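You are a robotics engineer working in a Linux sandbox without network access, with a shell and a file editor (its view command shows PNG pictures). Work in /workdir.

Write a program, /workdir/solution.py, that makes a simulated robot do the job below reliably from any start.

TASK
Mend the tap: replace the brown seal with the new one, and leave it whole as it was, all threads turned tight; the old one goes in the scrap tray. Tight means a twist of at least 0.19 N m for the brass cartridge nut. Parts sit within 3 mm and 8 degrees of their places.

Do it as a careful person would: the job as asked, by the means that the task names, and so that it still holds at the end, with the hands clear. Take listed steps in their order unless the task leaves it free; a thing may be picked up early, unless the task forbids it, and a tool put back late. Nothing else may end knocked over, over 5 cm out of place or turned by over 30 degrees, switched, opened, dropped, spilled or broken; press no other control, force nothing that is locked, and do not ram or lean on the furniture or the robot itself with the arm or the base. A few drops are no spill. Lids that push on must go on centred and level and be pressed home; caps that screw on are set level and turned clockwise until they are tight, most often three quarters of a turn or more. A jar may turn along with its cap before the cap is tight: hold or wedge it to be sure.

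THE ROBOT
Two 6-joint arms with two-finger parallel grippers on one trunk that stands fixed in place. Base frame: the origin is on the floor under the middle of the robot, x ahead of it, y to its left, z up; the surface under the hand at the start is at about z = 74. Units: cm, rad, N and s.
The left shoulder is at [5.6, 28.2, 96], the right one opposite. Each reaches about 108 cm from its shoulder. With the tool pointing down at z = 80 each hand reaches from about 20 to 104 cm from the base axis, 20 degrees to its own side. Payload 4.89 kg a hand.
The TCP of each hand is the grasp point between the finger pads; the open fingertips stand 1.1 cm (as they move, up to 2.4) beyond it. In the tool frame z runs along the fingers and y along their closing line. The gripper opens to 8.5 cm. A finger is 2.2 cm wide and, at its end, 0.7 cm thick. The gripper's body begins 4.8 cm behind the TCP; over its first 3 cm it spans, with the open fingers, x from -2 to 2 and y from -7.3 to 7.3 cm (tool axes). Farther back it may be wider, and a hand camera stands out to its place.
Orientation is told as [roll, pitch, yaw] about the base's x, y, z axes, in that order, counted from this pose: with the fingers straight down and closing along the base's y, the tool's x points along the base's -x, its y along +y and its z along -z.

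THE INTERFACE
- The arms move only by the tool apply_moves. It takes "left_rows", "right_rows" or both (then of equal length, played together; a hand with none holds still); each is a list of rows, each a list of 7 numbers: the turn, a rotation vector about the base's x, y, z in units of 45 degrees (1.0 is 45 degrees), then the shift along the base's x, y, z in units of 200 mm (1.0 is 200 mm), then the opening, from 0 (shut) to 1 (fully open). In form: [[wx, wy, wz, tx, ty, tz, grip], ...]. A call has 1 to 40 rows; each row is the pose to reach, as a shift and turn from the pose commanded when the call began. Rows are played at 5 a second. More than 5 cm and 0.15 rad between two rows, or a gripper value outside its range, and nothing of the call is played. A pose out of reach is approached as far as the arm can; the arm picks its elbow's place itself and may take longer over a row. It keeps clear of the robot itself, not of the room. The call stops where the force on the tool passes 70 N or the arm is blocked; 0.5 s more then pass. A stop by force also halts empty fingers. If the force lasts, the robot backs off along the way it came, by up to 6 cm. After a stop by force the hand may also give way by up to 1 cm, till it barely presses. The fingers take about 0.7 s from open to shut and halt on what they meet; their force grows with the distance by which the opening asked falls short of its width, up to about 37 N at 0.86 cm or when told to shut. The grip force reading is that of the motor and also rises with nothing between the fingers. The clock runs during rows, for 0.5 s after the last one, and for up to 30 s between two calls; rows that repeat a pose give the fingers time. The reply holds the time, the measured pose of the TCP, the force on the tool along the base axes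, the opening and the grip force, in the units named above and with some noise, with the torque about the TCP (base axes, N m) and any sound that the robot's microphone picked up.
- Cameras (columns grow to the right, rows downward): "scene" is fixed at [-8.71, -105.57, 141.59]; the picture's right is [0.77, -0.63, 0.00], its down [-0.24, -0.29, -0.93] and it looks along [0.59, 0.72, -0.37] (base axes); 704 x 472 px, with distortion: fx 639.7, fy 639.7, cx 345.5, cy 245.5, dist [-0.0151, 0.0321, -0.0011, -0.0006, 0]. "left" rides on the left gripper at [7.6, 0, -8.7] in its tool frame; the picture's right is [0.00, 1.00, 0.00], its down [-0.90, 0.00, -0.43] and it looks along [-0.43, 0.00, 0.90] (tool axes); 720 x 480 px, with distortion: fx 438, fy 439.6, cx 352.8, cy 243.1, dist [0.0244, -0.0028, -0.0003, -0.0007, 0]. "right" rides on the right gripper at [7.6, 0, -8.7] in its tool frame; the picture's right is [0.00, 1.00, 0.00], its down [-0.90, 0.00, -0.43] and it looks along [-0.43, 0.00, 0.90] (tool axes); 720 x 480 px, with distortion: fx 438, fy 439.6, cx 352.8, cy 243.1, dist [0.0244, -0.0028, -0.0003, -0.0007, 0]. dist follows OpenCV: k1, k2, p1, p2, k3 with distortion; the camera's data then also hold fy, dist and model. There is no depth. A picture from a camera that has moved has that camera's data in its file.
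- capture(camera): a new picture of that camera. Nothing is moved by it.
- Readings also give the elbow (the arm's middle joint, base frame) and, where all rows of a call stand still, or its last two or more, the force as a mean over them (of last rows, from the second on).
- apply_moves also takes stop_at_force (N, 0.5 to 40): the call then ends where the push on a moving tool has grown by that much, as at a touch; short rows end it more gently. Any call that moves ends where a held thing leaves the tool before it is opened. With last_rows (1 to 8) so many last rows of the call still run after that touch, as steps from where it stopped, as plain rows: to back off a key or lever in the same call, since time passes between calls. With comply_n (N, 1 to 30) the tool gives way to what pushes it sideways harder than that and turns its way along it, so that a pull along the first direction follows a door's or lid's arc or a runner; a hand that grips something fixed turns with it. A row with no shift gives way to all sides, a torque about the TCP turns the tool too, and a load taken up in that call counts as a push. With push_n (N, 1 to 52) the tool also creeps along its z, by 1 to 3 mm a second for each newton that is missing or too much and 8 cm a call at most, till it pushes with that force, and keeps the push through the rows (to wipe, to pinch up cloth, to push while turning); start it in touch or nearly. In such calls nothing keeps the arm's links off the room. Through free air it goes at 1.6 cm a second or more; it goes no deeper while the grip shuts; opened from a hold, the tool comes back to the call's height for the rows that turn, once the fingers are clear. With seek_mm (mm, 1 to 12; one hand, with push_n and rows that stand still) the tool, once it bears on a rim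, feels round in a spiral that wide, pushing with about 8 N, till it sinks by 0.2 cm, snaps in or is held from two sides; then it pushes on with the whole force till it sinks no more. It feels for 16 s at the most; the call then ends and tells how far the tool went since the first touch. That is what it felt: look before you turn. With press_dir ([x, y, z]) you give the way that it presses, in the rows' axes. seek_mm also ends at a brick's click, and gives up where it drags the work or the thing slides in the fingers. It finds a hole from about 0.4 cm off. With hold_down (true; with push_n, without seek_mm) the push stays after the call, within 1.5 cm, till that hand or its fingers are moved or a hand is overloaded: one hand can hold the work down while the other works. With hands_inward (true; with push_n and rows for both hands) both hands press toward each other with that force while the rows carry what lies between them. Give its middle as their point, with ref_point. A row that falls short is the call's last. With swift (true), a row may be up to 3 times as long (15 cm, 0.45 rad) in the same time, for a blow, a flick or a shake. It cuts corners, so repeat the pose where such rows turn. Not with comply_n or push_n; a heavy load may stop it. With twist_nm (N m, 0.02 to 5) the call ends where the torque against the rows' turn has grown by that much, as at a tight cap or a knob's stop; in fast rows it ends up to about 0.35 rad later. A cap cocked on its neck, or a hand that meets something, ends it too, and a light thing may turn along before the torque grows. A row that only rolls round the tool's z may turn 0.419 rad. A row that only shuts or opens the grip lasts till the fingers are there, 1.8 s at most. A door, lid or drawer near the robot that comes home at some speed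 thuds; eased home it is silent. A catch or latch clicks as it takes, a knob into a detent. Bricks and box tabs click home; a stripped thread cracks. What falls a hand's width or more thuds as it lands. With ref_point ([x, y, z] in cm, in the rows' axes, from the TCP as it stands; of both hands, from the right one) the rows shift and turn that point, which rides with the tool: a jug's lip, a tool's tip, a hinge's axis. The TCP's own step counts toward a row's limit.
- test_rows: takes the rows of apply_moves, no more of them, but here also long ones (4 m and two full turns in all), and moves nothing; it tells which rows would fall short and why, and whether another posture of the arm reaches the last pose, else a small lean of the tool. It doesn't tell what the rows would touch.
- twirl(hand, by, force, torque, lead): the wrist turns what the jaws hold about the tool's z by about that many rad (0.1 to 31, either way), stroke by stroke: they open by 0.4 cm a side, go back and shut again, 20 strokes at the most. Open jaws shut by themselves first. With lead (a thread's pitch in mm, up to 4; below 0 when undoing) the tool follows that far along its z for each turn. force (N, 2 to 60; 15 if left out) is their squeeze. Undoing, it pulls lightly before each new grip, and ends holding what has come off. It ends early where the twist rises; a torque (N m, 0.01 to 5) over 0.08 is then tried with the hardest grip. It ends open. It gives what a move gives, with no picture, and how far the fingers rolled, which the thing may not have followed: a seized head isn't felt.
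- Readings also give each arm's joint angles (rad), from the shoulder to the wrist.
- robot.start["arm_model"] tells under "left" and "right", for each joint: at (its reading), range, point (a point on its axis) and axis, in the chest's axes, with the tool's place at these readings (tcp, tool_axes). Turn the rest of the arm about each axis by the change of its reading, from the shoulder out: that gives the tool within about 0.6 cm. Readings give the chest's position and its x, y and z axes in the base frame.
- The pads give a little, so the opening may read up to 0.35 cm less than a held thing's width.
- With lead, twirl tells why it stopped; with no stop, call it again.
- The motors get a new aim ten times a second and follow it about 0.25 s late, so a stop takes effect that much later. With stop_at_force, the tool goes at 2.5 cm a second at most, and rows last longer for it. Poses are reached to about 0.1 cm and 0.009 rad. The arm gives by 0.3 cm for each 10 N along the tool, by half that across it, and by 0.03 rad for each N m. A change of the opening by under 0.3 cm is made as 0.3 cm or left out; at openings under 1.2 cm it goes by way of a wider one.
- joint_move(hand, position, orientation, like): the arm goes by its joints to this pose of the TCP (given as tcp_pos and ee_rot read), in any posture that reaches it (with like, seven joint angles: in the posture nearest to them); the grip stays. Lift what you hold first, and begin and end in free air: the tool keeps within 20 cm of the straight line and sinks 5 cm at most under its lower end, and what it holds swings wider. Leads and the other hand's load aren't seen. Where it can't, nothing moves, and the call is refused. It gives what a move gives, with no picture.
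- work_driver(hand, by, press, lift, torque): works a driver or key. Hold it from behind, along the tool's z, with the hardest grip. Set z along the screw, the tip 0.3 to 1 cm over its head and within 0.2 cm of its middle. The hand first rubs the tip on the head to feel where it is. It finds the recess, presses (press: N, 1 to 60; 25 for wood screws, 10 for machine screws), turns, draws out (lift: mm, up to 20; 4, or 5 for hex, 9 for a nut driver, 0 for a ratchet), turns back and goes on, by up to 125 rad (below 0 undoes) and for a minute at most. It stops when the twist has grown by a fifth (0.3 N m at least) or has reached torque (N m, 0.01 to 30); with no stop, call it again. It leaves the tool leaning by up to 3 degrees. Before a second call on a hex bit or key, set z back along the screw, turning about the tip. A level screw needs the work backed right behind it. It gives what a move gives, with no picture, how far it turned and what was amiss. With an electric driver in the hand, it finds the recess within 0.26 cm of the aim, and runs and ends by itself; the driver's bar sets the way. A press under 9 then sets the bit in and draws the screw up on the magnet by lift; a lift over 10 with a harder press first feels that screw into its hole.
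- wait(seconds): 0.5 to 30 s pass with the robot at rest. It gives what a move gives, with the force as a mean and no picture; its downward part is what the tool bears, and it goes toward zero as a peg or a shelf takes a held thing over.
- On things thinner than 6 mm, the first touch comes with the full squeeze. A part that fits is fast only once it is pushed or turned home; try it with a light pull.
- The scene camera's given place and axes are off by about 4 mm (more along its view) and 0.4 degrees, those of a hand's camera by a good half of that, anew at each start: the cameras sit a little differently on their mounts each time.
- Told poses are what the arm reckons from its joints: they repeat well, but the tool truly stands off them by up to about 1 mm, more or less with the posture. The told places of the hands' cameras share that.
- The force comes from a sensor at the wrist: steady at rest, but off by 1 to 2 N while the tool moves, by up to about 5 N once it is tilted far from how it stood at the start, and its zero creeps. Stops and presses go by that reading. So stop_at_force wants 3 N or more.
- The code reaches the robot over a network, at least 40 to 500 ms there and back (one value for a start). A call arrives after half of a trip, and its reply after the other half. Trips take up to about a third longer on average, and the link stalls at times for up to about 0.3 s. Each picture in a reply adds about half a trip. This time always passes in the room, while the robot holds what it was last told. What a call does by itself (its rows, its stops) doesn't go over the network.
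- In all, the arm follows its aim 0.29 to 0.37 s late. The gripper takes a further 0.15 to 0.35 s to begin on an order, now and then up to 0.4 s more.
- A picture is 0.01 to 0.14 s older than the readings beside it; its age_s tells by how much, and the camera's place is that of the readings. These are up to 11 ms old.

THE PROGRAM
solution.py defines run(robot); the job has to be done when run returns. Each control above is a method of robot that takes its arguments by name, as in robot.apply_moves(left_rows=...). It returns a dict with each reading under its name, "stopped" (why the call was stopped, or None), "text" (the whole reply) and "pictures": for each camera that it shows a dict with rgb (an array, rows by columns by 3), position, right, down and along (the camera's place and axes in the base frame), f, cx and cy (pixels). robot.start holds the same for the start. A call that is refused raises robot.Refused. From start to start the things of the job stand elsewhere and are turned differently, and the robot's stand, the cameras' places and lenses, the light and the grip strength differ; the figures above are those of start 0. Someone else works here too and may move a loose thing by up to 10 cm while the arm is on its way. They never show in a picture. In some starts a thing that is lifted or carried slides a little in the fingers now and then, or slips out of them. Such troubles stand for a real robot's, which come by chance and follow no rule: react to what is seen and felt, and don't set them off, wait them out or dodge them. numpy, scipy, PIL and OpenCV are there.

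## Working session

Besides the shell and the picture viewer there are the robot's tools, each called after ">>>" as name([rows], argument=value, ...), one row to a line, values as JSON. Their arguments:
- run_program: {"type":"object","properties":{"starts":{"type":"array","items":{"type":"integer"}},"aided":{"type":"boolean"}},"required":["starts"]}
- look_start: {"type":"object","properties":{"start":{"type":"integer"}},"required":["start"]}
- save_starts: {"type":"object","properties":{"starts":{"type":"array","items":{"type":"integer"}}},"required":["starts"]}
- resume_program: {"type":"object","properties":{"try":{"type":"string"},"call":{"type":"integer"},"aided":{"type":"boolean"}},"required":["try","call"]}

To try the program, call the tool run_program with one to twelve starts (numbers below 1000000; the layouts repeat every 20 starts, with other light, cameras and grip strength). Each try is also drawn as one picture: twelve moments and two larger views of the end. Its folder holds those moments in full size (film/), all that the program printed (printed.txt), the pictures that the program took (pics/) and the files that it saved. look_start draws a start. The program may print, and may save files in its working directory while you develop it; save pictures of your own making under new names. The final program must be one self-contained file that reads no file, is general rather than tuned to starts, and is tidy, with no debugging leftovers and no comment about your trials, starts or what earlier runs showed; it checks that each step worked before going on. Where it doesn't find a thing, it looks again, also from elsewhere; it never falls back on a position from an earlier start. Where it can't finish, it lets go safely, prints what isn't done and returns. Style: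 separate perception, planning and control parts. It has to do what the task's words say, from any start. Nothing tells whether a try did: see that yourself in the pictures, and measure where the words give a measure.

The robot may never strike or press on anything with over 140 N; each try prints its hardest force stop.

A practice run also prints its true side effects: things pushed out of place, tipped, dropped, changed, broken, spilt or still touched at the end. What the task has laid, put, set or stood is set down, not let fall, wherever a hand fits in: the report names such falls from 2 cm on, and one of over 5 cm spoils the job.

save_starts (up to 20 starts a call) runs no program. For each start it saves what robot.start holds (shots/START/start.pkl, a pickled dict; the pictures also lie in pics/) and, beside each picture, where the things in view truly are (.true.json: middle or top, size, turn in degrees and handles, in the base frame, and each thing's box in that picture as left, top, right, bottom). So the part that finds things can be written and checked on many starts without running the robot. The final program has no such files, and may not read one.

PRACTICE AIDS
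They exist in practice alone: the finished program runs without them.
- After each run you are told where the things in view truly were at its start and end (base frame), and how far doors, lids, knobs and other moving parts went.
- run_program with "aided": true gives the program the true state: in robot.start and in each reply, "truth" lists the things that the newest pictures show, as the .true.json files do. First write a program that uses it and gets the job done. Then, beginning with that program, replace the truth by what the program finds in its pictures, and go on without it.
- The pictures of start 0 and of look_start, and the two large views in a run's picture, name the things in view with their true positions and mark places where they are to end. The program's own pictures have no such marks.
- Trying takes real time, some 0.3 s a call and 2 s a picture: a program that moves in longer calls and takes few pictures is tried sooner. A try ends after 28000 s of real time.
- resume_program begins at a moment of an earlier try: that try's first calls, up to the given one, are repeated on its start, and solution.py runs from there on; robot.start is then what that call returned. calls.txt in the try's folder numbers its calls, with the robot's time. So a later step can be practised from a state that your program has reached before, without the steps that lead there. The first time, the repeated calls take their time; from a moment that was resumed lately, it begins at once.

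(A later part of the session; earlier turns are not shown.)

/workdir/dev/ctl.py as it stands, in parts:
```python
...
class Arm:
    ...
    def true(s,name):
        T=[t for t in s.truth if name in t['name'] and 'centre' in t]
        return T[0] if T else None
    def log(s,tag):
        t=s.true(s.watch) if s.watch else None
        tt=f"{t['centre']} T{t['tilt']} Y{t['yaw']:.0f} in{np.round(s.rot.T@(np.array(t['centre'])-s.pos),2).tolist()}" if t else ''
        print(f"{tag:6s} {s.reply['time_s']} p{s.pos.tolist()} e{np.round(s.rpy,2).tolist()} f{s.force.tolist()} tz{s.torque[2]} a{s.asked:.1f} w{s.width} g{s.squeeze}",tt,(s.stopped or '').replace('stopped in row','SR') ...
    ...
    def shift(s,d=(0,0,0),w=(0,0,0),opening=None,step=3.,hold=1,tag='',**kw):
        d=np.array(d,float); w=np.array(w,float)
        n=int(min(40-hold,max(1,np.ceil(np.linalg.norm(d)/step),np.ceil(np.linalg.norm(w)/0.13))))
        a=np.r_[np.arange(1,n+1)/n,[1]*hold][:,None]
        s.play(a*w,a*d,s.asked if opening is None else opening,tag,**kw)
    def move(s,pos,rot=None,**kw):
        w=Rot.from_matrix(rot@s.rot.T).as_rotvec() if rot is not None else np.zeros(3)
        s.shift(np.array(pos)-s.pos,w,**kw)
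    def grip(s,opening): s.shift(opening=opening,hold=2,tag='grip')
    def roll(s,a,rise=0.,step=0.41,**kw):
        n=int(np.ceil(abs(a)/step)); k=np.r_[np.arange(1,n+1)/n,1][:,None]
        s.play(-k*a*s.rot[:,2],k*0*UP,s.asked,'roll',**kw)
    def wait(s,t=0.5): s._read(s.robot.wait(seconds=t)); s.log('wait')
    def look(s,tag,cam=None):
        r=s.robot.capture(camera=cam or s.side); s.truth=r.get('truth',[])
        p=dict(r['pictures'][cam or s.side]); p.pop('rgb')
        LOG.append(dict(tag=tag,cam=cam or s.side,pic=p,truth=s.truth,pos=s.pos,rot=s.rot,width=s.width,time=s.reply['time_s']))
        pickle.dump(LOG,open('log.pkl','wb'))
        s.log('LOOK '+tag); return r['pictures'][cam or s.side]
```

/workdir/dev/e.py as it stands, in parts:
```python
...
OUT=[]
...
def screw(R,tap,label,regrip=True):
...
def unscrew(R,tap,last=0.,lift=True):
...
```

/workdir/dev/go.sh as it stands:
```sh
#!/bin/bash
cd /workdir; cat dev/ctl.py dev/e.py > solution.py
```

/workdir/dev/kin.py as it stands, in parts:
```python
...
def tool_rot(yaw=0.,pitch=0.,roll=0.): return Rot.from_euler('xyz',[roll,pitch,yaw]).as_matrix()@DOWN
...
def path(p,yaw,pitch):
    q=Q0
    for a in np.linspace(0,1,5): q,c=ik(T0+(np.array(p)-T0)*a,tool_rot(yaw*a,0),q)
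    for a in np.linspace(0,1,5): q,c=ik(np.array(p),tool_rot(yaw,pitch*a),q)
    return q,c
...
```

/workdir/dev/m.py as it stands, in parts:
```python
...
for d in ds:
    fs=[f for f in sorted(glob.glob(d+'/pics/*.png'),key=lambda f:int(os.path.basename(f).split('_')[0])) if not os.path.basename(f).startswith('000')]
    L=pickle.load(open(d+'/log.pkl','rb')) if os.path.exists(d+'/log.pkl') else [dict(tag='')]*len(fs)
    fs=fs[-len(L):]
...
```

>>> resume_program(try="027_start0", call=61, aided=true)

```text
start 0: the program ran to its end; ended at 940 s after 446 calls; force stops 0; side effects: none; picture: runs/033_start0/film.png
truly, at the start (base frame, cm): new seal middle [73.6, -24.3, 75.7], turned -114.0 degrees; chrome spout middle [65.0, 7.6, 81.0], turned -140.0 degrees; white bearing ring middle [68.0, 4.0, 83.2], turned -90.0 degrees; chrome dome middle [68.0, 4.0, 85.4], turned -90.0 degrees; tap lever middle [64.7, 4.0, 88.7], turned -90.0 degrees; brown seal middle [68.0, 4.0, 79.0], turned -90.0 degrees; scrap tray top [71.0, 34.0, 74.4], turned -90.0 degrees; scrap tray middle [71.0, 34.0, 75.2], turned -90.0 degrees; seal rest middle [73.6, -24.3, 74.7], turned -114.0 degrees
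truly, at the end (base frame, cm): new seal middle [73.6, -24.3, 75.7], turned -114.0 degrees; chrome spout middle [65.1, 7.6, 81.0], turned -141.0 degrees; white bearing ring middle [68.0, 4.0, 83.2], turned -92.0 degrees; chrome dome middle [53.0, 28.0, 75.8], turned -90.0 degrees; blue cartridge middle [68.0, 4.0, 86.0], turned -90.0 degrees; brass cartridge nut middle [68.0, 4.0, 85.0], turned 46.0 degrees; tap lever middle [37.8, 4.0, 75.3], turned -90.0 degrees; brown seal middle [68.0, 4.0, 79.0], turned -91.0 degrees; scrap tray top [71.0, 34.0, 74.4], turned -90.0 degrees; seal rest middle [73.6, -24.3, 74.7], turned -114.0 degrees; scrap tray middle [71.0, 34.0, 75.2], turned -90.0 degrees; flow meter middle [61.2, 60.9, 79.3], turned -90.0 degrees; tap leaflet middle [92.2, -32.3, 87.3], turned -86.0 degrees; flow meter middle [61.2, 67.5, 79.3], turned -90.0 degrees
 Y80 in[-0.04, 0.05, 1.49]  
roll   929.1 p[67.99, 3.94, 86.49] e[-0.0, 0.0, 0.43] f[0.8, -2.8, 0.3] tz-0.04 a0.0 w4.88 g36.6 [68.0, 4.0, 85.0] T0 Y74 in[-0.04, 0.05, 1.49]  
roll   930.5 p[67.99, 3.94, 86.48] e[-0.0, 0.0, 0.33] f[0.3, -2.6, 0.7] tz-0.03 a0.0 w4.88 g36.3 [68.0, 4.0, 85.0] T0 Y68 in[-0.03, 0.06, 1.48]  
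roll   931.9 p[67.99, 3.94, 86.47] e[-0.0, 0.0, 0.23] f[0.9, -0.4, -0.2] tz-0.02 a0.0 w4.88 g36.3 [68.0, 4.0, 85.0] T0 Y63 in[-0.03, 0.06, 1.47]  
roll   933.3 p[67.99, 3.94, 86.47] e[-0.0, 0.0, 0.13] f[-0.4, -1.6, -0.4] tz0.02 a0.0 w4.88 g36.4 [68.0, 4.0, 85.0] T0 Y57 in[-0.02, 0.06, 1.47]  
roll   934.6 p[67.99, 3.94, 86.46] e[-0.0, 0.0, 0.03] f[-0.8, -1.7, 0.5] tz-0.01 a0.0 w4.88 g36.9 [68.0, 4.0, 85.0] T0 Y52 in[-0.01, 0.06, 1.46]  
roll   936.0 p[67.99, 3.95, 86.45] e[-0.0, 0.0, -0.07] f[-0.9, -2.1, 0.5] tz-0.03 a0.0 w4.88 g36.6 [68.0, 4.0, 85.0] T0 Y46 in[-0.01, 0.05, 1.45]  
roll   937.4 p[67.99, 3.94, 86.45] e[-0.0, 0.0, -0.14] f[0.7, -1.3, -0.5] tz0.86 a0.0 w4.92 g36.0 [68.0, 4.0, 85.0] T0 Y46 in[-0.0, 0.06, 1.45]  
roll   938.6 p[67.99, 3.94, 86.45] e[-0.0, 0.0, -0.14] f[0.4, -1.1, -0.5] tz0.36 a0.0 w4.92 g36.5 [68.0, 4.0, 85.0] T0 Y46 in[-0.0, 0.06, 1.45]  
grip   940.4 p[67.99, 3.94, 86.45] e[-0.0, 0.0, -0.15] f[0.2, -1.2, -0.3] tz0.0 a6.2 w6.22 g0.0 [68.0, 4.0, 85.0] T0 Y46 in[-0.0, 0.06, 1.45]  








































noring1 y0 -38 z85.7 271:85.5 542:85.4 814:85.3 1086:85.2 1357:85.1 1396:85.1:0.04 1402:85.1:0.05 1408:85.1:0.04 1413:85.1:0.05 1419:85.1:0.13 1425:85.1:0.20 1430:85.1:0.29 1436:85.1:0.35 1441:85.1:0.34 1442:85.0:0.53 yaw -40
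noring nolift y0 15 z85.7 272:85.5 544:85.4 816:85.3 1088:85.2 1360:85.1 1396:85.1:0.04 1402:85.1:0.04 1407:85.1:0.05 1413:85.1:0.04 1419:85.1:0.03 1424:85.1:0.01 1430:85.1:0.01 1436:85.1:0.12 1441:85.1:0.15 1447:85.1:0.22 1452:85.1:0.34 1458:85.0:0.35 1458:85.0:0.78 yaw -3
noring touch y0 51 z85.7 271:85.5 543:85.4 814:85.3 1086:85.2 1358:85.1 1396:85.1:0.04 1402:85.1:0.05 1407:85.1:0.05 1413:85.1:0.05 1419:85.1:0.13 1424:85.1:0.19 1430:85.1:0.27 1435:85.1:0.35 1441:85.0:0.35 1442:85.0:0.49 yaw 49
ring y0 103 z85.7 272:85.5 544:85.4 815:85.3 1087:85.2 1359:85.1 1395:85.1:0.02 1401:85.1:-0.03 1407:85.1:-0.04 1412:85.1:0.04 1418:85.1:0.04 1424:85.1:-0.02 1429:85.1:-0.03 1435:85.1:-0.02 1441:85.0:0.04 1447:85.0:-0.04 1452:85.0:0.03 1458:85.0:0.03 1463:85.0:-0.04 1469:85.0:-0.04 1475:85.0:-0.03 1480:85.0:-0.02 1486:85.0:0.02 1491:85.0:-0.01 1497:85.0:-0.03 1497:85.0:0.86 yaw 46
```

```bash
cd /workdir; cp dev/thr.py dev/e.py; cat >> dev/e.py <<'E'
def prof(R,step,n,stop=0.45):
    out=[]
    for k in range(n):
        R.roll(step,step=0.05); t=R.true('nut'); out.append(f"{t['yaw']:.0f}:{t['centre'][2]}:{R.torque[2]:.2f}")
        if abs(R.torque[2])>stop: break
    return ' '.join(out)
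def partial(R,tap,n):
    for k in range(n):
        R.roll(-2.37-R.rpy[2]); R.move([*tap,86.5+k*0.11],tool_rot(-2.37)); R.grip(0); R.shift([0,0,0.1]); R.roll(4.74)
        if k<n-1: R.grip(6.2)
    for k in range(n-1):
        R.shift([0,0,-0.15]); R.roll(-4.74); R.grip(6.2); R.roll(4.74); R.move([*tap,86.5+(n-1-k)*0.11],tool_rot(2.37)); R.grip(0)
    R.shift([0,0,-0.1]); R.roll(-3.9); OUT.append(f'partial{n} '+prof(R,-0.1,25)); R.roll(0.02); R.grip(6.2)
def run(robot):
    R=Arm(robot,'right'); R.watch='nut'; R.asked=0; tap=np.array([68.0,3.97])
    R.look('a'); R.grip(6.2)
    partial(R,tap,1); partial(R,tap,3); partial(R,tap,5)
    print('\n'*40+'\n'.join(OUT))
E
dev/go.sh
```

```text
(no output)
```

>>> resume_program(try="027_start0", call=61, aided=true)

```text
start 0: the program ran to its end; ended at 345 s after 128 calls; force stops 0; side effects: none; picture: runs/034_start0/film.png
truly, at the start (base frame, cm): new seal middle [73.6, -24.3, 75.7], turned -114.0 degrees; chrome spout middle [65.0, 7.6, 81.0], turned -140.0 degrees; white bearing ring middle [68.0, 4.0, 83.2], turned -90.0 degrees; chrome dome middle [68.0, 4.0, 85.4], turned -90.0 degrees; tap lever middle [64.7, 4.0, 88.7], turned -90.0 degrees; brown seal middle [68.0, 4.0, 79.0], turned -90.0 degrees; scrap tray top [71.0, 34.0, 74.4], turned -90.0 degrees; scrap tray middle [71.0, 34.0, 75.2], turned -90.0 degrees; seal rest middle [73.6, -24.3, 74.7], turned -114.0 degrees
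truly, at the end (base frame, cm): new seal middle [73.6, -24.3, 75.7], turned -114.0 degrees; chrome spout middle [65.0, 7.6, 81.0], turned -140.0 degrees; white bearing ring middle [68.0, 4.0, 83.2], turned -90.0 degrees; chrome dome middle [53.0, 28.0, 75.8], turned -90.0 degrees; blue cartridge middle [68.0, 4.0, 86.0], turned -90.0 degrees; brass cartridge nut middle [68.0, 4.0, 85.0], turned -90.0 degrees; tap lever middle [37.8, 4.0, 75.3], turned -90.0 degrees; brown seal middle [68.0, 4.0, 79.0], turned -90.0 degrees; scrap tray top [71.0, 34.0, 74.4], turned -90.0 degrees; seal rest middle [73.6, -24.3, 74.7], turned -114.0 degrees; scrap tray middle [71.0, 34.0, 75.2], turned -90.0 degrees; flow meter middle [61.2, 60.9, 79.3], turned -90.0 degrees; tap leaflet middle [92.2, -32.3, 87.3], turned -86.0 degrees; flow meter middle [61.2, 67.5, 79.3], turned -90.0 degrees
59] e[0.0, -0.0, 2.37] f[-1.8, -1.4, 0.6] tz0.01 a0.0 w4.92 g35.9 [68.0, 4.0, 85.2] T0 Y-177 in[-0.01, -0.04, 1.39]  
       324.7 p[67.99, 3.97, 86.59] e[0.0, -0.0, 2.37] f[-2.3, -1.8, 3.6] tz0.01 a0.0 w4.92 g36.6 [68.0, 4.0, 85.2] T0 Y-177 in[-0.01, -0.04, 1.39]  
roll   327.6 p[67.98, 3.93, 86.46] e[-0.0, 0.0, -1.54] f[-0.6, -4.6, 0.6] tz0.06 a0.0 w4.92 g36.4 [68.0, 4.0, 85.1] T0 Y-41 in[0.07, 0.03, 1.36]  
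roll   329.0 p[67.98, 3.93, 86.46] e[-0.0, 0.0, -1.63] f[-1.5, -4.7, 1.9] tz0.05 a0.0 w4.92 g36.5 [68.0, 4.0, 85.1] T0 Y-46 in[0.07, 0.02, 1.36]  
roll   330.4 p[67.98, 3.93, 86.45] e[-0.0, 0.0, -1.73] f[-1.2, -2.7, -0.7] tz0.04 a0.0 w4.92 g36.1 [68.0, 4.0, 85.1] T0 Y-52 in[0.07, 0.02, 1.35]  
roll   331.8 p[67.98, 3.93, 86.45] e[-0.0, -0.0, -1.83] f[-1.1, -2.7, -0.4] tz0.05 a0.0 w4.92 g36.5 [68.0, 4.0, 85.1] T0 Y-58 in[0.08, 0.01, 1.35]  
roll   333.1 p[67.98, 3.93, 86.45] e[-0.0, -0.0, -1.93] f[-3.0, -3.4, 0.8] tz0.04 a0.0 w4.92 g35.9 [68.0, 4.0, 85.1] T0 Y-63 in[0.08, 0.0, 1.35]  
roll   334.5 p[67.98, 3.94, 86.45] e[-0.0, -0.01, -2.03] f[-2.2, -3.3, 0.8] tz0.02 a0.0 w4.92 g36.3 [68.0, 4.0, 85.1] T0 Y-69 in[0.07, -0.0, 1.35]  
roll   335.9 p[67.98, 3.93, 86.44] e[-0.0, -0.0, -2.13] f[-1.0, -2.9, -0.3] tz-0.01 a0.0 w4.92 g36.3 [68.0, 4.0, 85.1] T0 Y-75 in[0.07, -0.01, 1.34]  
roll   337.2 p[67.98, 3.94, 86.44] e[-0.0, -0.01, -2.23] f[-3.3, -2.8, -0.4] tz0.04 a0.0 w4.92 g36.0 [68.0, 4.0, 85.1] T0 Y-80 in[0.07, -0.02, 1.34]  
roll   338.6 p[67.98, 3.94, 86.44] e[-0.0, -0.01, -2.32] f[-2.0, -3.5, -0.5] tz0.36 a0.0 w4.92 g36.4 [68.0, 4.0, 85.1] T0 Y-85 in[0.07, -0.02, 1.34]  
roll   340.0 p[68.0, 3.96, 86.44] e[-0.0, -0.0, -2.42] f[-0.7, -3.1, -0.7] tz0.5 a0.0 w4.92 g36.1 [68.0, 4.0, 85.1] T0 Y-90 in[0.03, -0.03, 1.34]  
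roll   342.1 p[68.0, 3.96, 86.44] e[-0.0, -0.0, -2.41] f[0.1, -0.8, -0.7] tz-0.22 a0.0 w4.92 g36.1 [68.0, 4.0, 85.1] T0 Y-90 in[0.03, -0.03, 1.34]  
grip   344.8 p[68.01, 3.97, 86.54] e[-0.0, -0.0, -2.4] f[0.3, -0.2, -0.8] tz0.01 a6.2 w6.25 g0.1 [68.0, 4.0, 85.0] T0 Y-90 in[0.02, -0.03, 1.54]  








































partial1 -48:85.1:0.03 -53:85.1:0.05 -59:85.1:0.04 -65:85.1:0.03 -70:85.1:0.01 -76:85.1:0.00 -82:85.1:-0.05 -87:85.1:0.34 -90:85.1:0.52
partial3 -47:85.1:0.05 -53:85.1:0.02 -58:85.1:0.02 -64:85.1:0.01 -70:85.1:-0.03 -75:85.1:-0.01 -81:85.1:0.02 -86:85.1:0.22 -90:85.0:0.52
partial5 -46:85.1:0.05 -52:85.1:0.04 -58:85.1:0.05 -63:85.1:0.04 -69:85.1:0.02 -75:85.1:-0.01 -80:85.1:0.04 -85:85.1:0.36 -90:85.1:0.50
```

```bash
cd /workdir; cp dev/thr.py dev/e.py; cat >> dev/e.py <<'E'
def prof(R,step,n,stop=0.45,**kw):
    out=[]
    for k in range(n):
        R.roll(step,step=0.02,**kw); t=R.true('nut'); out.append(f"{t['yaw']:.0f}:{R.torque[2]:.2f}{'S' if R.stopped else ''}")
        if abs(R.torque[2])>stop: break
    return ' '.join(out)
def run(robot):
    R=Arm(robot,'right'); R.watch='nut'; R.asked=0; tap=np.array([68.0,3.97])
    R.look('a'); R.grip(6.2)
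    unscrew(R,tap,0.); R.look('b'); R.shift([0,0,-2],step=0.15,stop_at_force=3); screw(R,tap,'touch')
    for k in range(3):
        R.wait(5); R.roll(0.5); R.grip(0); OUT.append('again '+prof(R,-0.03,20)); R.grip(6.2)
    R.grip(0); OUT.append('undo fine '+prof(R,0.02,8,2))
    OUT.append('redo '+prof(R,-0.03,20)); R.grip(6.2); R.grip(0)
    OUT.append('undo dyn '+prof(R,0.2,5,2,twist_nm=0.12))
    OUT.append('redo dyn '+prof(R,-0.2,8,0.45,twist_nm=0.12))
    print('\n'*40+'\n'.join(OUT))
E
dev/go.sh
```

```text
(no output)
```

>>> resume_program(try="027_start0", call=61, aided=true)

```text
start 0: the program ran to its end; ended at 375 s after 141 calls; force stops 0; side effects: tap nut is still touched; picture: runs/035_start0/film.png
truly, at the start (base frame, cm): new seal middle [73.6, -24.3, 75.7], turned -114.0 degrees; chrome spout middle [65.0, 7.6, 81.0], turned -140.0 degrees; white bearing ring middle [68.0, 4.0, 83.2], turned -90.0 degrees; chrome dome middle [68.0, 4.0, 85.4], turned -90.0 degrees; tap lever middle [64.7, 4.0, 88.7], turned -90.0 degrees; brown seal middle [68.0, 4.0, 79.0], turned -90.0 degrees; scrap tray top [71.0, 34.0, 74.4], turned -90.0 degrees; scrap tray middle [71.0, 34.0, 75.2], turned -90.0 degrees; seal rest middle [73.6, -24.3, 74.7], turned -114.0 degrees
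truly, at the end (base frame, cm): new seal middle [73.6, -24.3, 75.7], turned -114.0 degrees; chrome spout middle [65.1, 7.6, 81.0], turned -141.0 degrees; white bearing ring middle [68.0, 4.0, 83.2], turned -91.0 degrees; chrome dome middle [53.0, 28.0, 75.8], turned -90.0 degrees; blue cartridge middle [68.0, 4.0, 86.0], turned -90.0 degrees; brass cartridge nut middle [68.0, 4.0, 85.0], turned -86.0 degrees; tap lever middle [37.8, 4.0, 75.3], turned -90.0 degrees; brown seal middle [68.0, 4.0, 79.0], turned -91.0 degrees; scrap tray top [71.0, 34.0, 74.4], turned -90.0 degrees; seal rest middle [73.6, -24.3, 74.7], turned -114.0 degrees; scrap tray middle [71.0, 34.0, 75.2], turned -90.0 degrees; flow meter middle [61.2, 60.9, 79.3], turned -90.0 degrees; tap leaflet middle [92.2, -32.3, 87.3], turned -86.0 degrees; flow meter middle [61.2, 67.5, 79.3], turned -90.0 degrees
0, 3.95, 86.53] e[0.0, 0.0, 1.87] f[-0.3, -0.7, -0.4] tz-0.03 a0.0 w4.92 g36.7 [68.0, 4.0, 85.0] T0 Y-61 in[-0.06, -0.02, 1.53]  
roll   353.1 p[68.0, 3.95, 86.52] e[0.0, 0.0, 2.07] f[-1.1, -0.9, -0.7] tz-0.01 a0.0 w4.92 g36.5 [68.0, 4.0, 85.0] T0 Y-50 in[-0.05, -0.03, 1.52]  
roll   356.5 p[68.0, 3.95, 86.51] e[0.0, 0.01, 2.27] f[1.3, 0.4, 0.3] tz-0.04 a0.0 w4.92 g36.1 [68.0, 4.0, 85.1] T0 Y-38 in[-0.05, -0.03, 1.41]  
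roll   359.9 p[68.0, 3.95, 86.49] e[0.0, 0.0, 2.08] f[3.6, 1.2, -0.6] tz0.04 a0.0 w4.92 g36.9 [68.0, 4.0, 85.0] T0 Y-50 in[-0.05, -0.03, 1.49]  
roll   362.9 p[68.0, 3.95, 86.47] e[0.0, 0.0, 1.88] f[-1.2, -1.3, -0.3] tz0.05 a0.0 w4.92 g36.2 [68.0, 4.0, 85.0] T0 Y-61 in[-0.06, -0.02, 1.47]  
roll   366.8 p[68.0, 3.95, 86.47] e[0.0, 0.0, 1.68] f[2.6, 0.4, -4.6] tz0.05 a0.0 w4.92 g36.7 [68.0, 4.0, 85.0] T0 Y-73 in[-0.06, -0.01, 1.47]  
roll   370.5 p[68.0, 3.95, 86.48] e[0.0, 0.0, 1.47] f[-2.6, -1.3, -4.8] tz0.04 a0.0 w4.92 g36.0 [68.0, 4.0, 85.0] T0 Y-84 in[-0.06, 0.0, 1.48]  
roll   371.8 p[68.0, 3.95, 86.48] e[0.0, 0.0, 1.45] f[-1.1, -0.7, -1.0] tz0.09 a0.0 w4.92 g36.7 [68.0, 4.0, 85.0] T0 Y-86 in[-0.06, 0.0, 1.48] SR 4  torque grew by the amount asked; the command 
roll   372.9 p[68.0, 3.95, 86.48] e[0.0, 0.0, 1.45] f[-0.3, -0.3, -0.7] tz0.06 a0.0 w4.92 g36.2 [68.0, 4.0, 85.0] T0 Y-86 in[-0.06, 0.0, 1.48] SR 3  torque grew by the amount asked; the command 
roll   373.9 p[68.0, 3.95, 86.48] e[0.0, 0.0, 1.45] f[-0.1, -0.1, -0.6] tz0.05 a0.0 w4.92 g36.8 [68.0, 4.0, 85.0] T0 Y-86 in[-0.06, 0.0, 1.48] SR 2  torque grew by the amount asked; the command 
roll   374.9 p[68.0, 3.95, 86.48] e[0.0, 0.0, 1.45] f[0.1, -0.3, -0.7] tz0.06 a0.0 w4.92 g37.3 [68.0, 4.0, 85.0] T0 Y-86 in[-0.06, 0.0, 1.48] SR 2  torque grew by the amount asked; the command 








































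touch y0 -38 z85.7 271:85.5 543:85.4 814:85.3 1085:85.2 1357:85.1 1395:85.1:0.04 1401:85.1:0.03 1407:85.1:0.04 1412:85.1:0.02 1418:85.1:0.04 1424:85.1:0.05 1430:85.1:0.04 1435:85.1:0.04 1441:85.1:0.03 1447:85.0:-0.05 1452:85.0:0.04 1458:85.0:-0.03 1464:85.0:0.05 1470:85.0:0.02 1476:85.0:0.04 1481:85.0:0.03 1486:85.0:0.58 yaw -84
again -84:0.68
again -84:0.63
again -84:0.78
undo fine -82:-0.01 -81:-0.04 -80:0.02 -79:-0.04 -78:0.01 -77:-0.03 -76:-0.03 -75:-0.04
redo -76:0.05 -78:0.01 -80:0.05 -81:0.04 -83:0.04 -84:0.31 -84:0.81
undo dyn -84:0.04S -73:0.01 -61:-0.03 -50:-0.01 -38:-0.04
redo dyn -50:0.04 -61:0.05 -73:0.05 -84:0.04 -86:0.09S -86:0.06S -86:0.05S -86:0.06S
```

```bash
cd /workdir; python dev/m.py 027_start 4 0.55 '2[0-9][0-9]_right spout search|nut parked' 
```

```text
18 (1584, 1320)
```

View /workdir/pics/a.png

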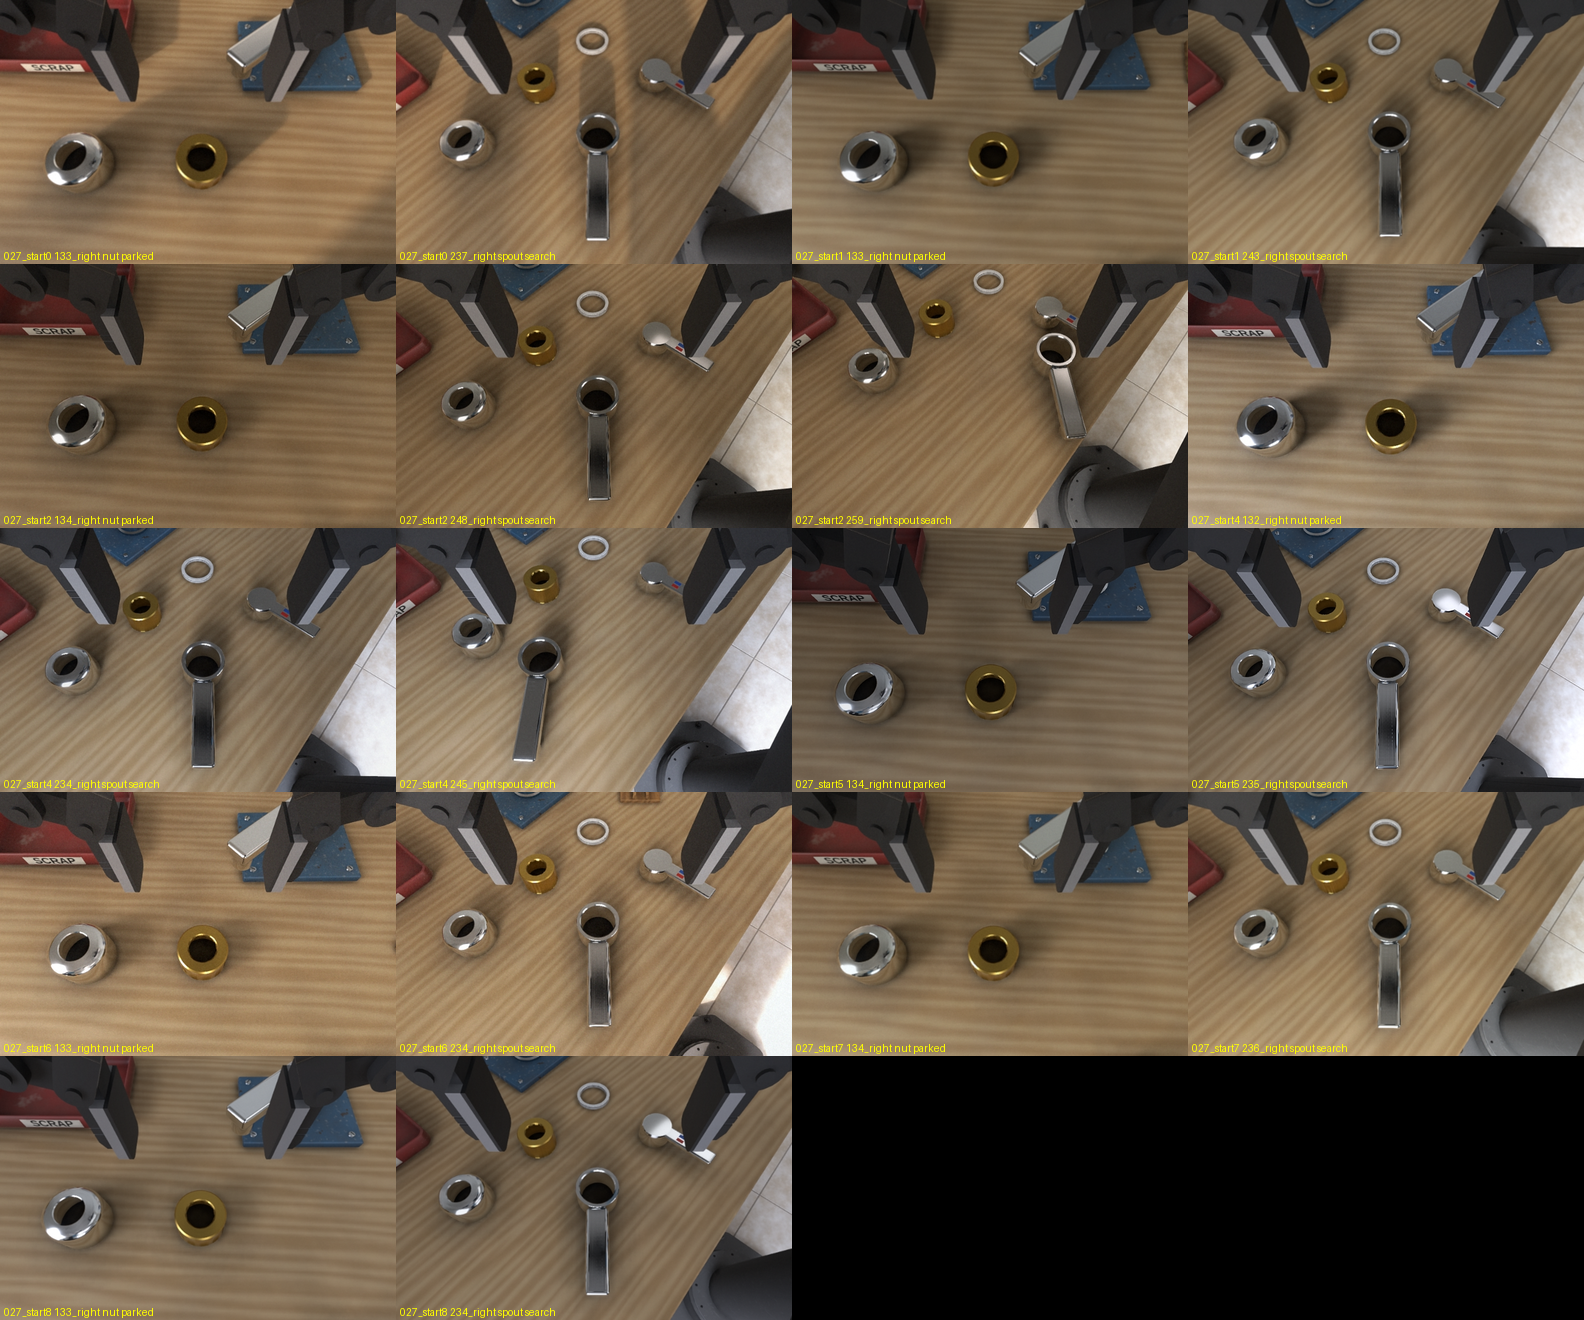

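```bash
cd /workdir; cat > dev/data.py <<'E'
import glob,os,pickle,re,numpy as np
from PIL import Image
def load(prefix,sel='.'):
    for d in sorted(glob.glob(f'/workdir/runs/{prefix}*')):
        if not os.path.exists(d+'/log.pkl'): continue
        fs=[f for f in sorted(glob.glob(d+'/pics/*.png'),key=lambda f:int(os.path.basename(f).split('_')[0])) if not os.path.basename(f).startswith('000')]
        L=pickle.load(open(d+'/log.pkl','rb')); fs=fs[-len(L):]
        for f,l in zip(fs,L):
            l['name']=os.path.basename(d)+' '+os.path.basename(f)[:-4]+' '+l['tag']
            if re.search(sel,l['name']):
                l['pic']['rgb']=np.array(Image.open(f).convert('RGB')); yield l
def true(l,name):
    T=[t for t in l['truth'] if name in t['name'] and 'centre' in t]
    return T[0] if T else None
def sheet(tiles,cols,out='/workdir/pics/a.png',labels=None):
    import cv2
    h=max(t.shape[0] for t in tiles); w=max(t.shape[1] for t in tiles)
    W=np.zeros((h*((len(tiles)+cols-1)//cols),w*cols,3),np.uint8)
    for i,t in enumerate(tiles):
        if t.ndim==2: t=np.dstack([t]*3)
        t=np.ascontiguousarray(np.clip(t,0,255).astype(np.uint8))
        if labels: cv2.putText(t,labels[i],(3,t.shape[0]-5),0,0.38,(255,255,0),1)
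        W[(i//cols)*h:(i//cols)*h+t.shape[0],(i%cols)*w:(i%cols)*w+t.shape[1]]=t
    Image.fromarray(W).save(out); print(W.shape)
E
cat > dev/t.py <<'E'
import sys; sys.path.insert(0,'dev')
from data import *
import cv2
T=[]
for l in load('027_start','start[0456] 2[0-9][0-9]_right spout search|start[05].*(survey right|seal near)'):
    if '245' in l['name']: continue
    im=cv2.GaussianBlur(l['pic']['rgb'].astype('f4'),(0,0),1.2)+4
    g=np.log(im); a=g[...,0]-g[...,2]; b=g[...,1]-(g[...,0]+g[...,2])/2
    a0,b0=np.median(a[:300]),np.median(b[:300]); print(l['name'],a0,b0,np.percentile(a[:200],[5,25,75,95]).round(2),np.percentile(b[:200],[5,25,75,95]).round(3))
    v=np.dstack([(a-a0)*400,np.abs(b-b0)*1000,(a0-a)*400])
    T+= [cv2.resize(v[::-1,::-1].clip(0,255),None,fx=.7,fy=.7,interpolation=cv2.INTER_AREA)]
sheet(T,3)
E
python dev/t.py
```

```text
027_start0 005_right survey right 0.5395236 0.050056458 [0.1  0.49 0.56 0.61] [0.02  0.043 0.055 0.062]
027_start0 207_right seal near 0.4196701 0.036031246 [-0.31  0.13  0.53  0.59] [-0.009 -0.003  0.05   0.06 ]
027_start0 237_right spout search 0.49521828 0.04615116 [0.03 0.2  0.53 0.58] [-0.016  0.008  0.052  0.061]
027_start4 234_right spout search 0.3504014 0.0378232 [-0.05  0.03  0.38  0.42] [-0.026  0.003  0.044  0.05 ]
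027_start5 005_right survey right 0.36761403 0.03564143 [-0.06  0.34  0.39  0.49] [0.001 0.032 0.038 0.042]
027_start5 208_right seal near 0.31974983 0.0296036 [-0.61  0.03  0.34  0.43] [-0.01   0.012  0.036  0.053]
027_start5 235_right spout search 0.34918976 0.034812927 [-0.06  0.03  0.38  0.41] [-0.025 -0.003  0.038  0.042]
027_start6 234_right spout search 0.4833424 0.05026555 [0.01 0.2  0.51 0.55] [-0.016  0.011  0.057  0.065]
(1008, 1512, 3)
```

View /workdir/pics/a.png

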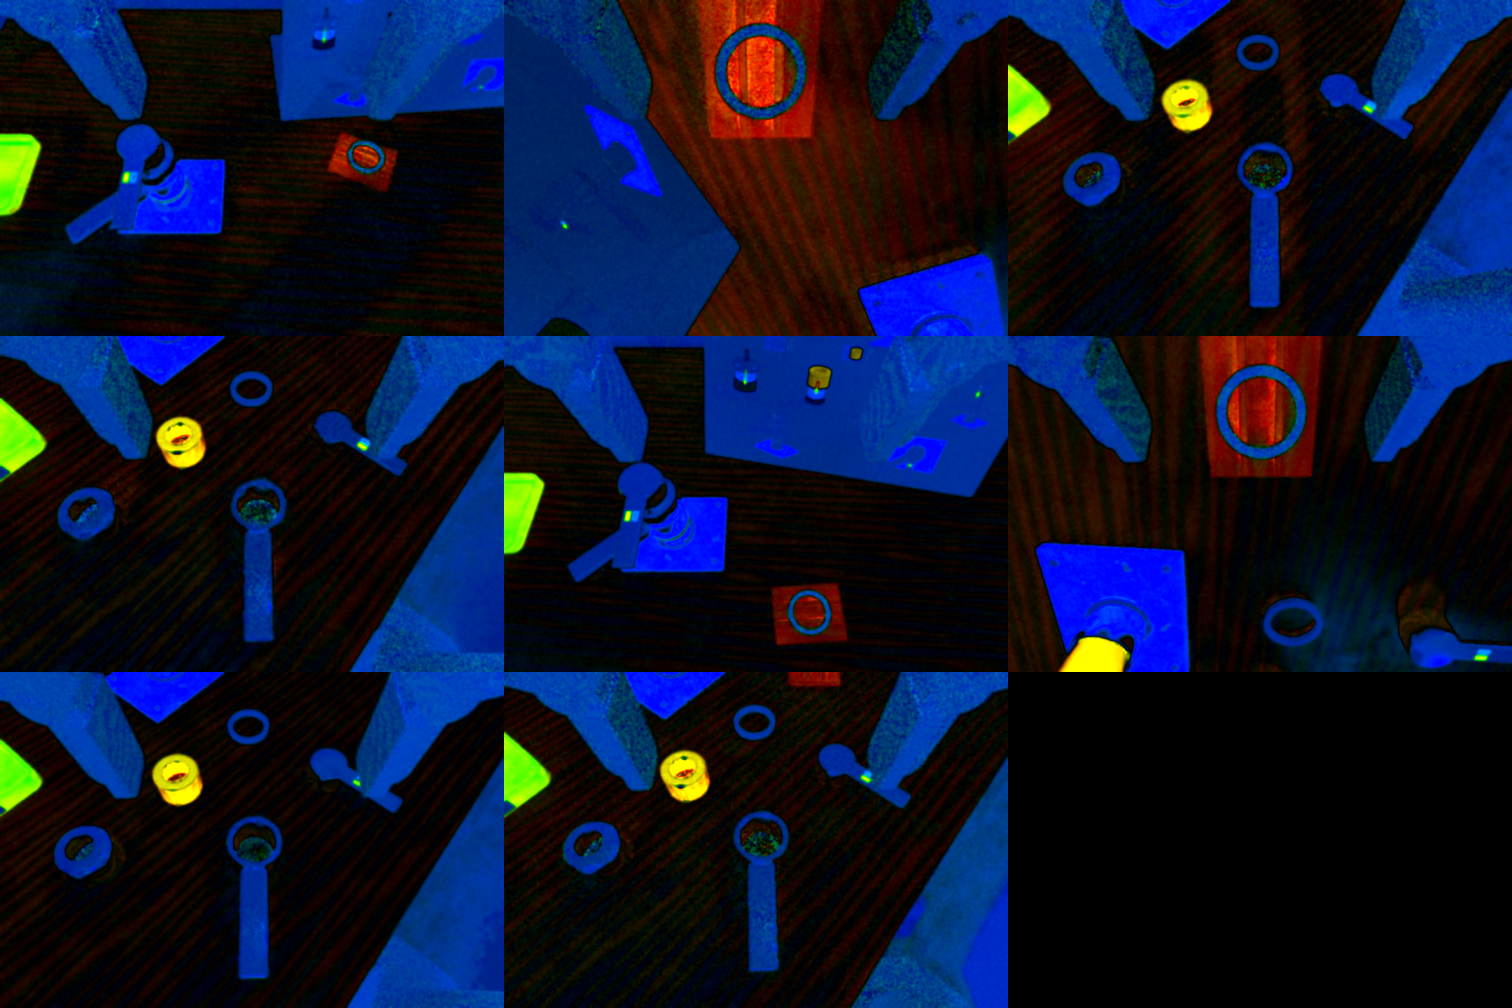

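```bash
cd /workdir; for r in 023_start7 027_start2 027_start7; do echo == $r; grep -n -m1 -B5 -A3 "left the tool\|held thing" <(grep -v "a3.2" runs/$r/printed.txt) | cut -c1-230; done; python dev/m.py 027_start7 3 0.7 'lever (search|under|gripped|LOST)' 
```

```text
== 023_start7
123-LOOK spout on tap 231.9 p[64.72, 12.81, 95.0] e[-0.0, 0.0, -0.87] f[0.0, 0.4, -0.4] tz-0.01 a4.5 w4.49 g0.0 [65.0, 12.5, 81.0] T1 Y-140 in[-0.42, 0.04, 14.0]  
124-       234.3 p[64.72, 12.87, 86.57] e[0.0, -0.0, -0.88] f[0.4, 0.6, 0.1] tz0.01 a4.5 w4.49 g0.0 [65.0, 12.5, 81.0] T1 Y-140 in[-0.45, -0.03, 5.57]  
125-       236.9 p[64.73, 12.88, 83.51] e[0.0, -0.0, -0.87] f[0.5, 0.5, 0.2] tz0.02 a4.5 w4.49 g0.0 [65.0, 12.5, 81.0] T1 Y-140 in[-0.46, -0.04, 2.51]  
126-grip   239.1 p[64.73, 12.88, 83.52] e[0.0, -0.0, -0.87] f[0.4, 0.6, 0.1] tz0.0 a0.0 w2.59 g33.0 [65.0, 12.6, 81.0] T1 Y-140 in[-0.38, 0.02, 2.52]  
127-LOOK spout gripped 239.1 p[64.73, 12.88, 83.52] e[0.0, -0.0, -0.87] f[0.4, 0.6, 0.1] tz0.0 a0.0 w2.59 g33.0 [65.0, 12.6, 81.0] T1 Y-140 in[-0.38, 0.02, 2.52]  
128:       241.8 p[64.76, 12.89, 89.77] e[0.0, -0.0, -0.87] f[0.4, 0.5, -0.5] tz-0.01 a0.0 w0.0 g25.6 [64.9, 12.4, 81.0] T1 Y-138 in[-0.45, -0.24, 8.77] SR 7  held thing left the tool; the commanded pose 
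129-LOOK spout lifted 241.8 p[64.76, 12.89, 89.77] e[0.0, -0.0, -0.87] f[0.4, 0.5, -0.5] tz-0.01 a0.0 w0.0 g25.6 [64.9, 12.4, 81.0] T1 Y-138 in[-0.45, -0.24, 8.77] SR 7  held thing left the tool; the commanded pose 
130-       245.5 p[37.76, 25.81, 89.75] e[0.0, -0.0, -0.87] f[0.6, 0.4, -0.2] tz0.0 a0.0 w0.0 g25.6 [64.9, 12.4, 81.0] T1 Y-138 in[-27.71, 12.11, 8.86]  
131-       247.4 p[37.73, 25.85, 80.82] e[0.0, 0.0, -0.87] f[0.4, 0.6, 0.2] tz0.01 a0.0 w0.0 g25.6 [64.9, 12.4, 81.0] T1 Y-138 in[-27.79, 12.12, -0.32]  
== 027_start2
137-       261.8 p[64.77, 2.83, 87.57] e[0.0, 0.0, -0.87] f[-0.3, 0.3, 0.2] tz0.06 a4.5 w4.52 g0.1 [65.0, 2.5, 81.0] T1 Y-140 in[-0.42, -0.06, 6.57]  
138-LOOK spout under hand 261.8 p[64.77, 2.83, 87.57] e[0.0, 0.0, -0.87] f[-0.3, 0.3, 0.2] tz0.06 a4.5 w4.52 g0.1 [65.0, 2.5, 81.0] T1 Y-140 in[-0.42, -0.06, 6.57]  
139-       265.6 p[64.8, 2.82, 83.56] e[-0.0, -0.0, -0.88] f[-0.3, 0.4, 0.7] tz0.03 a4.5 w4.52 g0.0 [65.0, 2.5, 81.0] T1 Y-140 in[-0.36, -0.04, 2.56]  
140-grip   267.8 p[64.81, 2.82, 83.57] e[-0.0, -0.0, -0.88] f[-0.3, 0.3, 0.6] tz0.03 a0.0 w2.6 g30.5 [65.0, 2.5, 81.0] T1 Y-140 in[-0.36, -0.05, 2.57]  
141-LOOK spout gripped 267.8 p[64.81, 2.82, 83.57] e[-0.0, -0.0, -0.88] f[-0.3, 0.3, 0.6] tz0.03 a0.0 w2.6 g30.5 [65.0, 2.5, 81.0] T1 Y-140 in[-0.36, -0.05, 2.57]  
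142:       270.9 p[64.82, 2.86, 94.3] e[-0.0, -0.0, -0.87] f[-0.9, -0.2, -0.6] tz0.03 a0.0 w0.0 g24.9 [64.5, 2.4, 84.4] T15 Y-135 in[-0.12, -0.52, 9.9] SR 8  held thing left the tool; the commanded pose 
143-LOST spout
144-LOOK spout LOST 270.9 p[64.82, 2.86, 94.3] e[-0.0, -0.0, -0.87] f[-0.9, -0.2, -0.6] tz0.03 a0.0 w0.0 g24.9 [64.5, 2.4, 84.4] T15 Y-135 in[-0.12, -0.52, 9.9] SR 8  held thing left the tool; the commanded pose 
145-       273.7 p[64.8, 2.84, 94.98] e[-0.0, -0.0, -0.87] f[0.1, 0.7, -0.2] tz0.01 a8.5 w8.48 g0.1 [64.5, 2.4, 84.4] T15 Y-135 in[-0.11, -0.46, 10.58]  
== 027_start7
320-LOOK lever under hand 655.1 p[41.07, 9.1, 80.61] e[-0.0, -0.0, -0.0] f[-0.3, 0.6, 0.0] tz0.01 a6.5 w6.48 g0.1 [37.8, 9.1, 75.3] T0 Y-90 in[3.3, 0.0, 5.29]  
321-       658.7 p[41.08, 9.11, 76.6] e[-0.0, -0.0, -0.0] f[-0.4, 0.6, -0.1] tz0.0 a6.5 w6.48 g0.0 [37.8, 9.1, 75.3] T0 Y-90 in[3.29, -0.01, 1.28]  
322-grip   661.4 p[41.08, 9.11, 76.62] e[-0.0, -0.0, -0.0] f[-0.1, 0.8, -0.1] tz0.0 a0.0 w4.39 g32.4 [37.8, 9.1, 75.3] T0 Y-90 in[3.29, -0.01, 1.3]  
323-LOOK lever gripped 661.4 p[41.08, 9.11, 76.62] e[-0.0, -0.0, -0.0] f[-0.1, 0.8, -0.1] tz0.0 a0.0 w4.39 g32.4 [37.8, 9.1, 75.3] T0 Y-90 in[3.29, -0.01, 1.3]  
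324-       664.5 p[41.09, 9.09, 95.02] e[-0.0, -0.0, -0.0] f[-0.1, 1.2, -1.5] tz-0.01 a0.0 w4.39 g33.2 [37.7, 9.1, 93.7] T0 Y-90 in[3.39, 0.01, 1.31]  
325:       666.2 p[50.2, 9.13, 94.99] e[-0.0, 0.0, -0.0] f[-0.3, 1.1, -0.1] tz-0.01 a0.0 w0.0 g20.7 [50.4, 6.6, 75.3] T180 Y-106 in[-0.26, -2.47, 19.7] SR 4  held thing left the tool; the commanded pose heard: thud
326-LOST lever
327-LOOK lever LOST 666.2 p[50.2, 9.13, 94.99] e[-0.0, 0.0, -0.0] f[-0.3, 1.1, -0.1] tz-0.01 a0.0 w0.0 g20.7 [50.4, 6.6, 75.3] T180 Y-106 in[-0.26, -2.47, 19.7] SR 4  held thing left the tool; the commanded pose heard: thud
328-       669.1 p[50.18, 9.13, 94.98] e[-0.0, 0.0, -0.0] f[-0.4, 0.9, -0.2] tz-0.01 a8.5 w8.47 g0.0 [50.4, 6.6, 75.3] T180 Y-106 in[-0.26, -2.47, 19.69]  
15 (1509, 1680)
```

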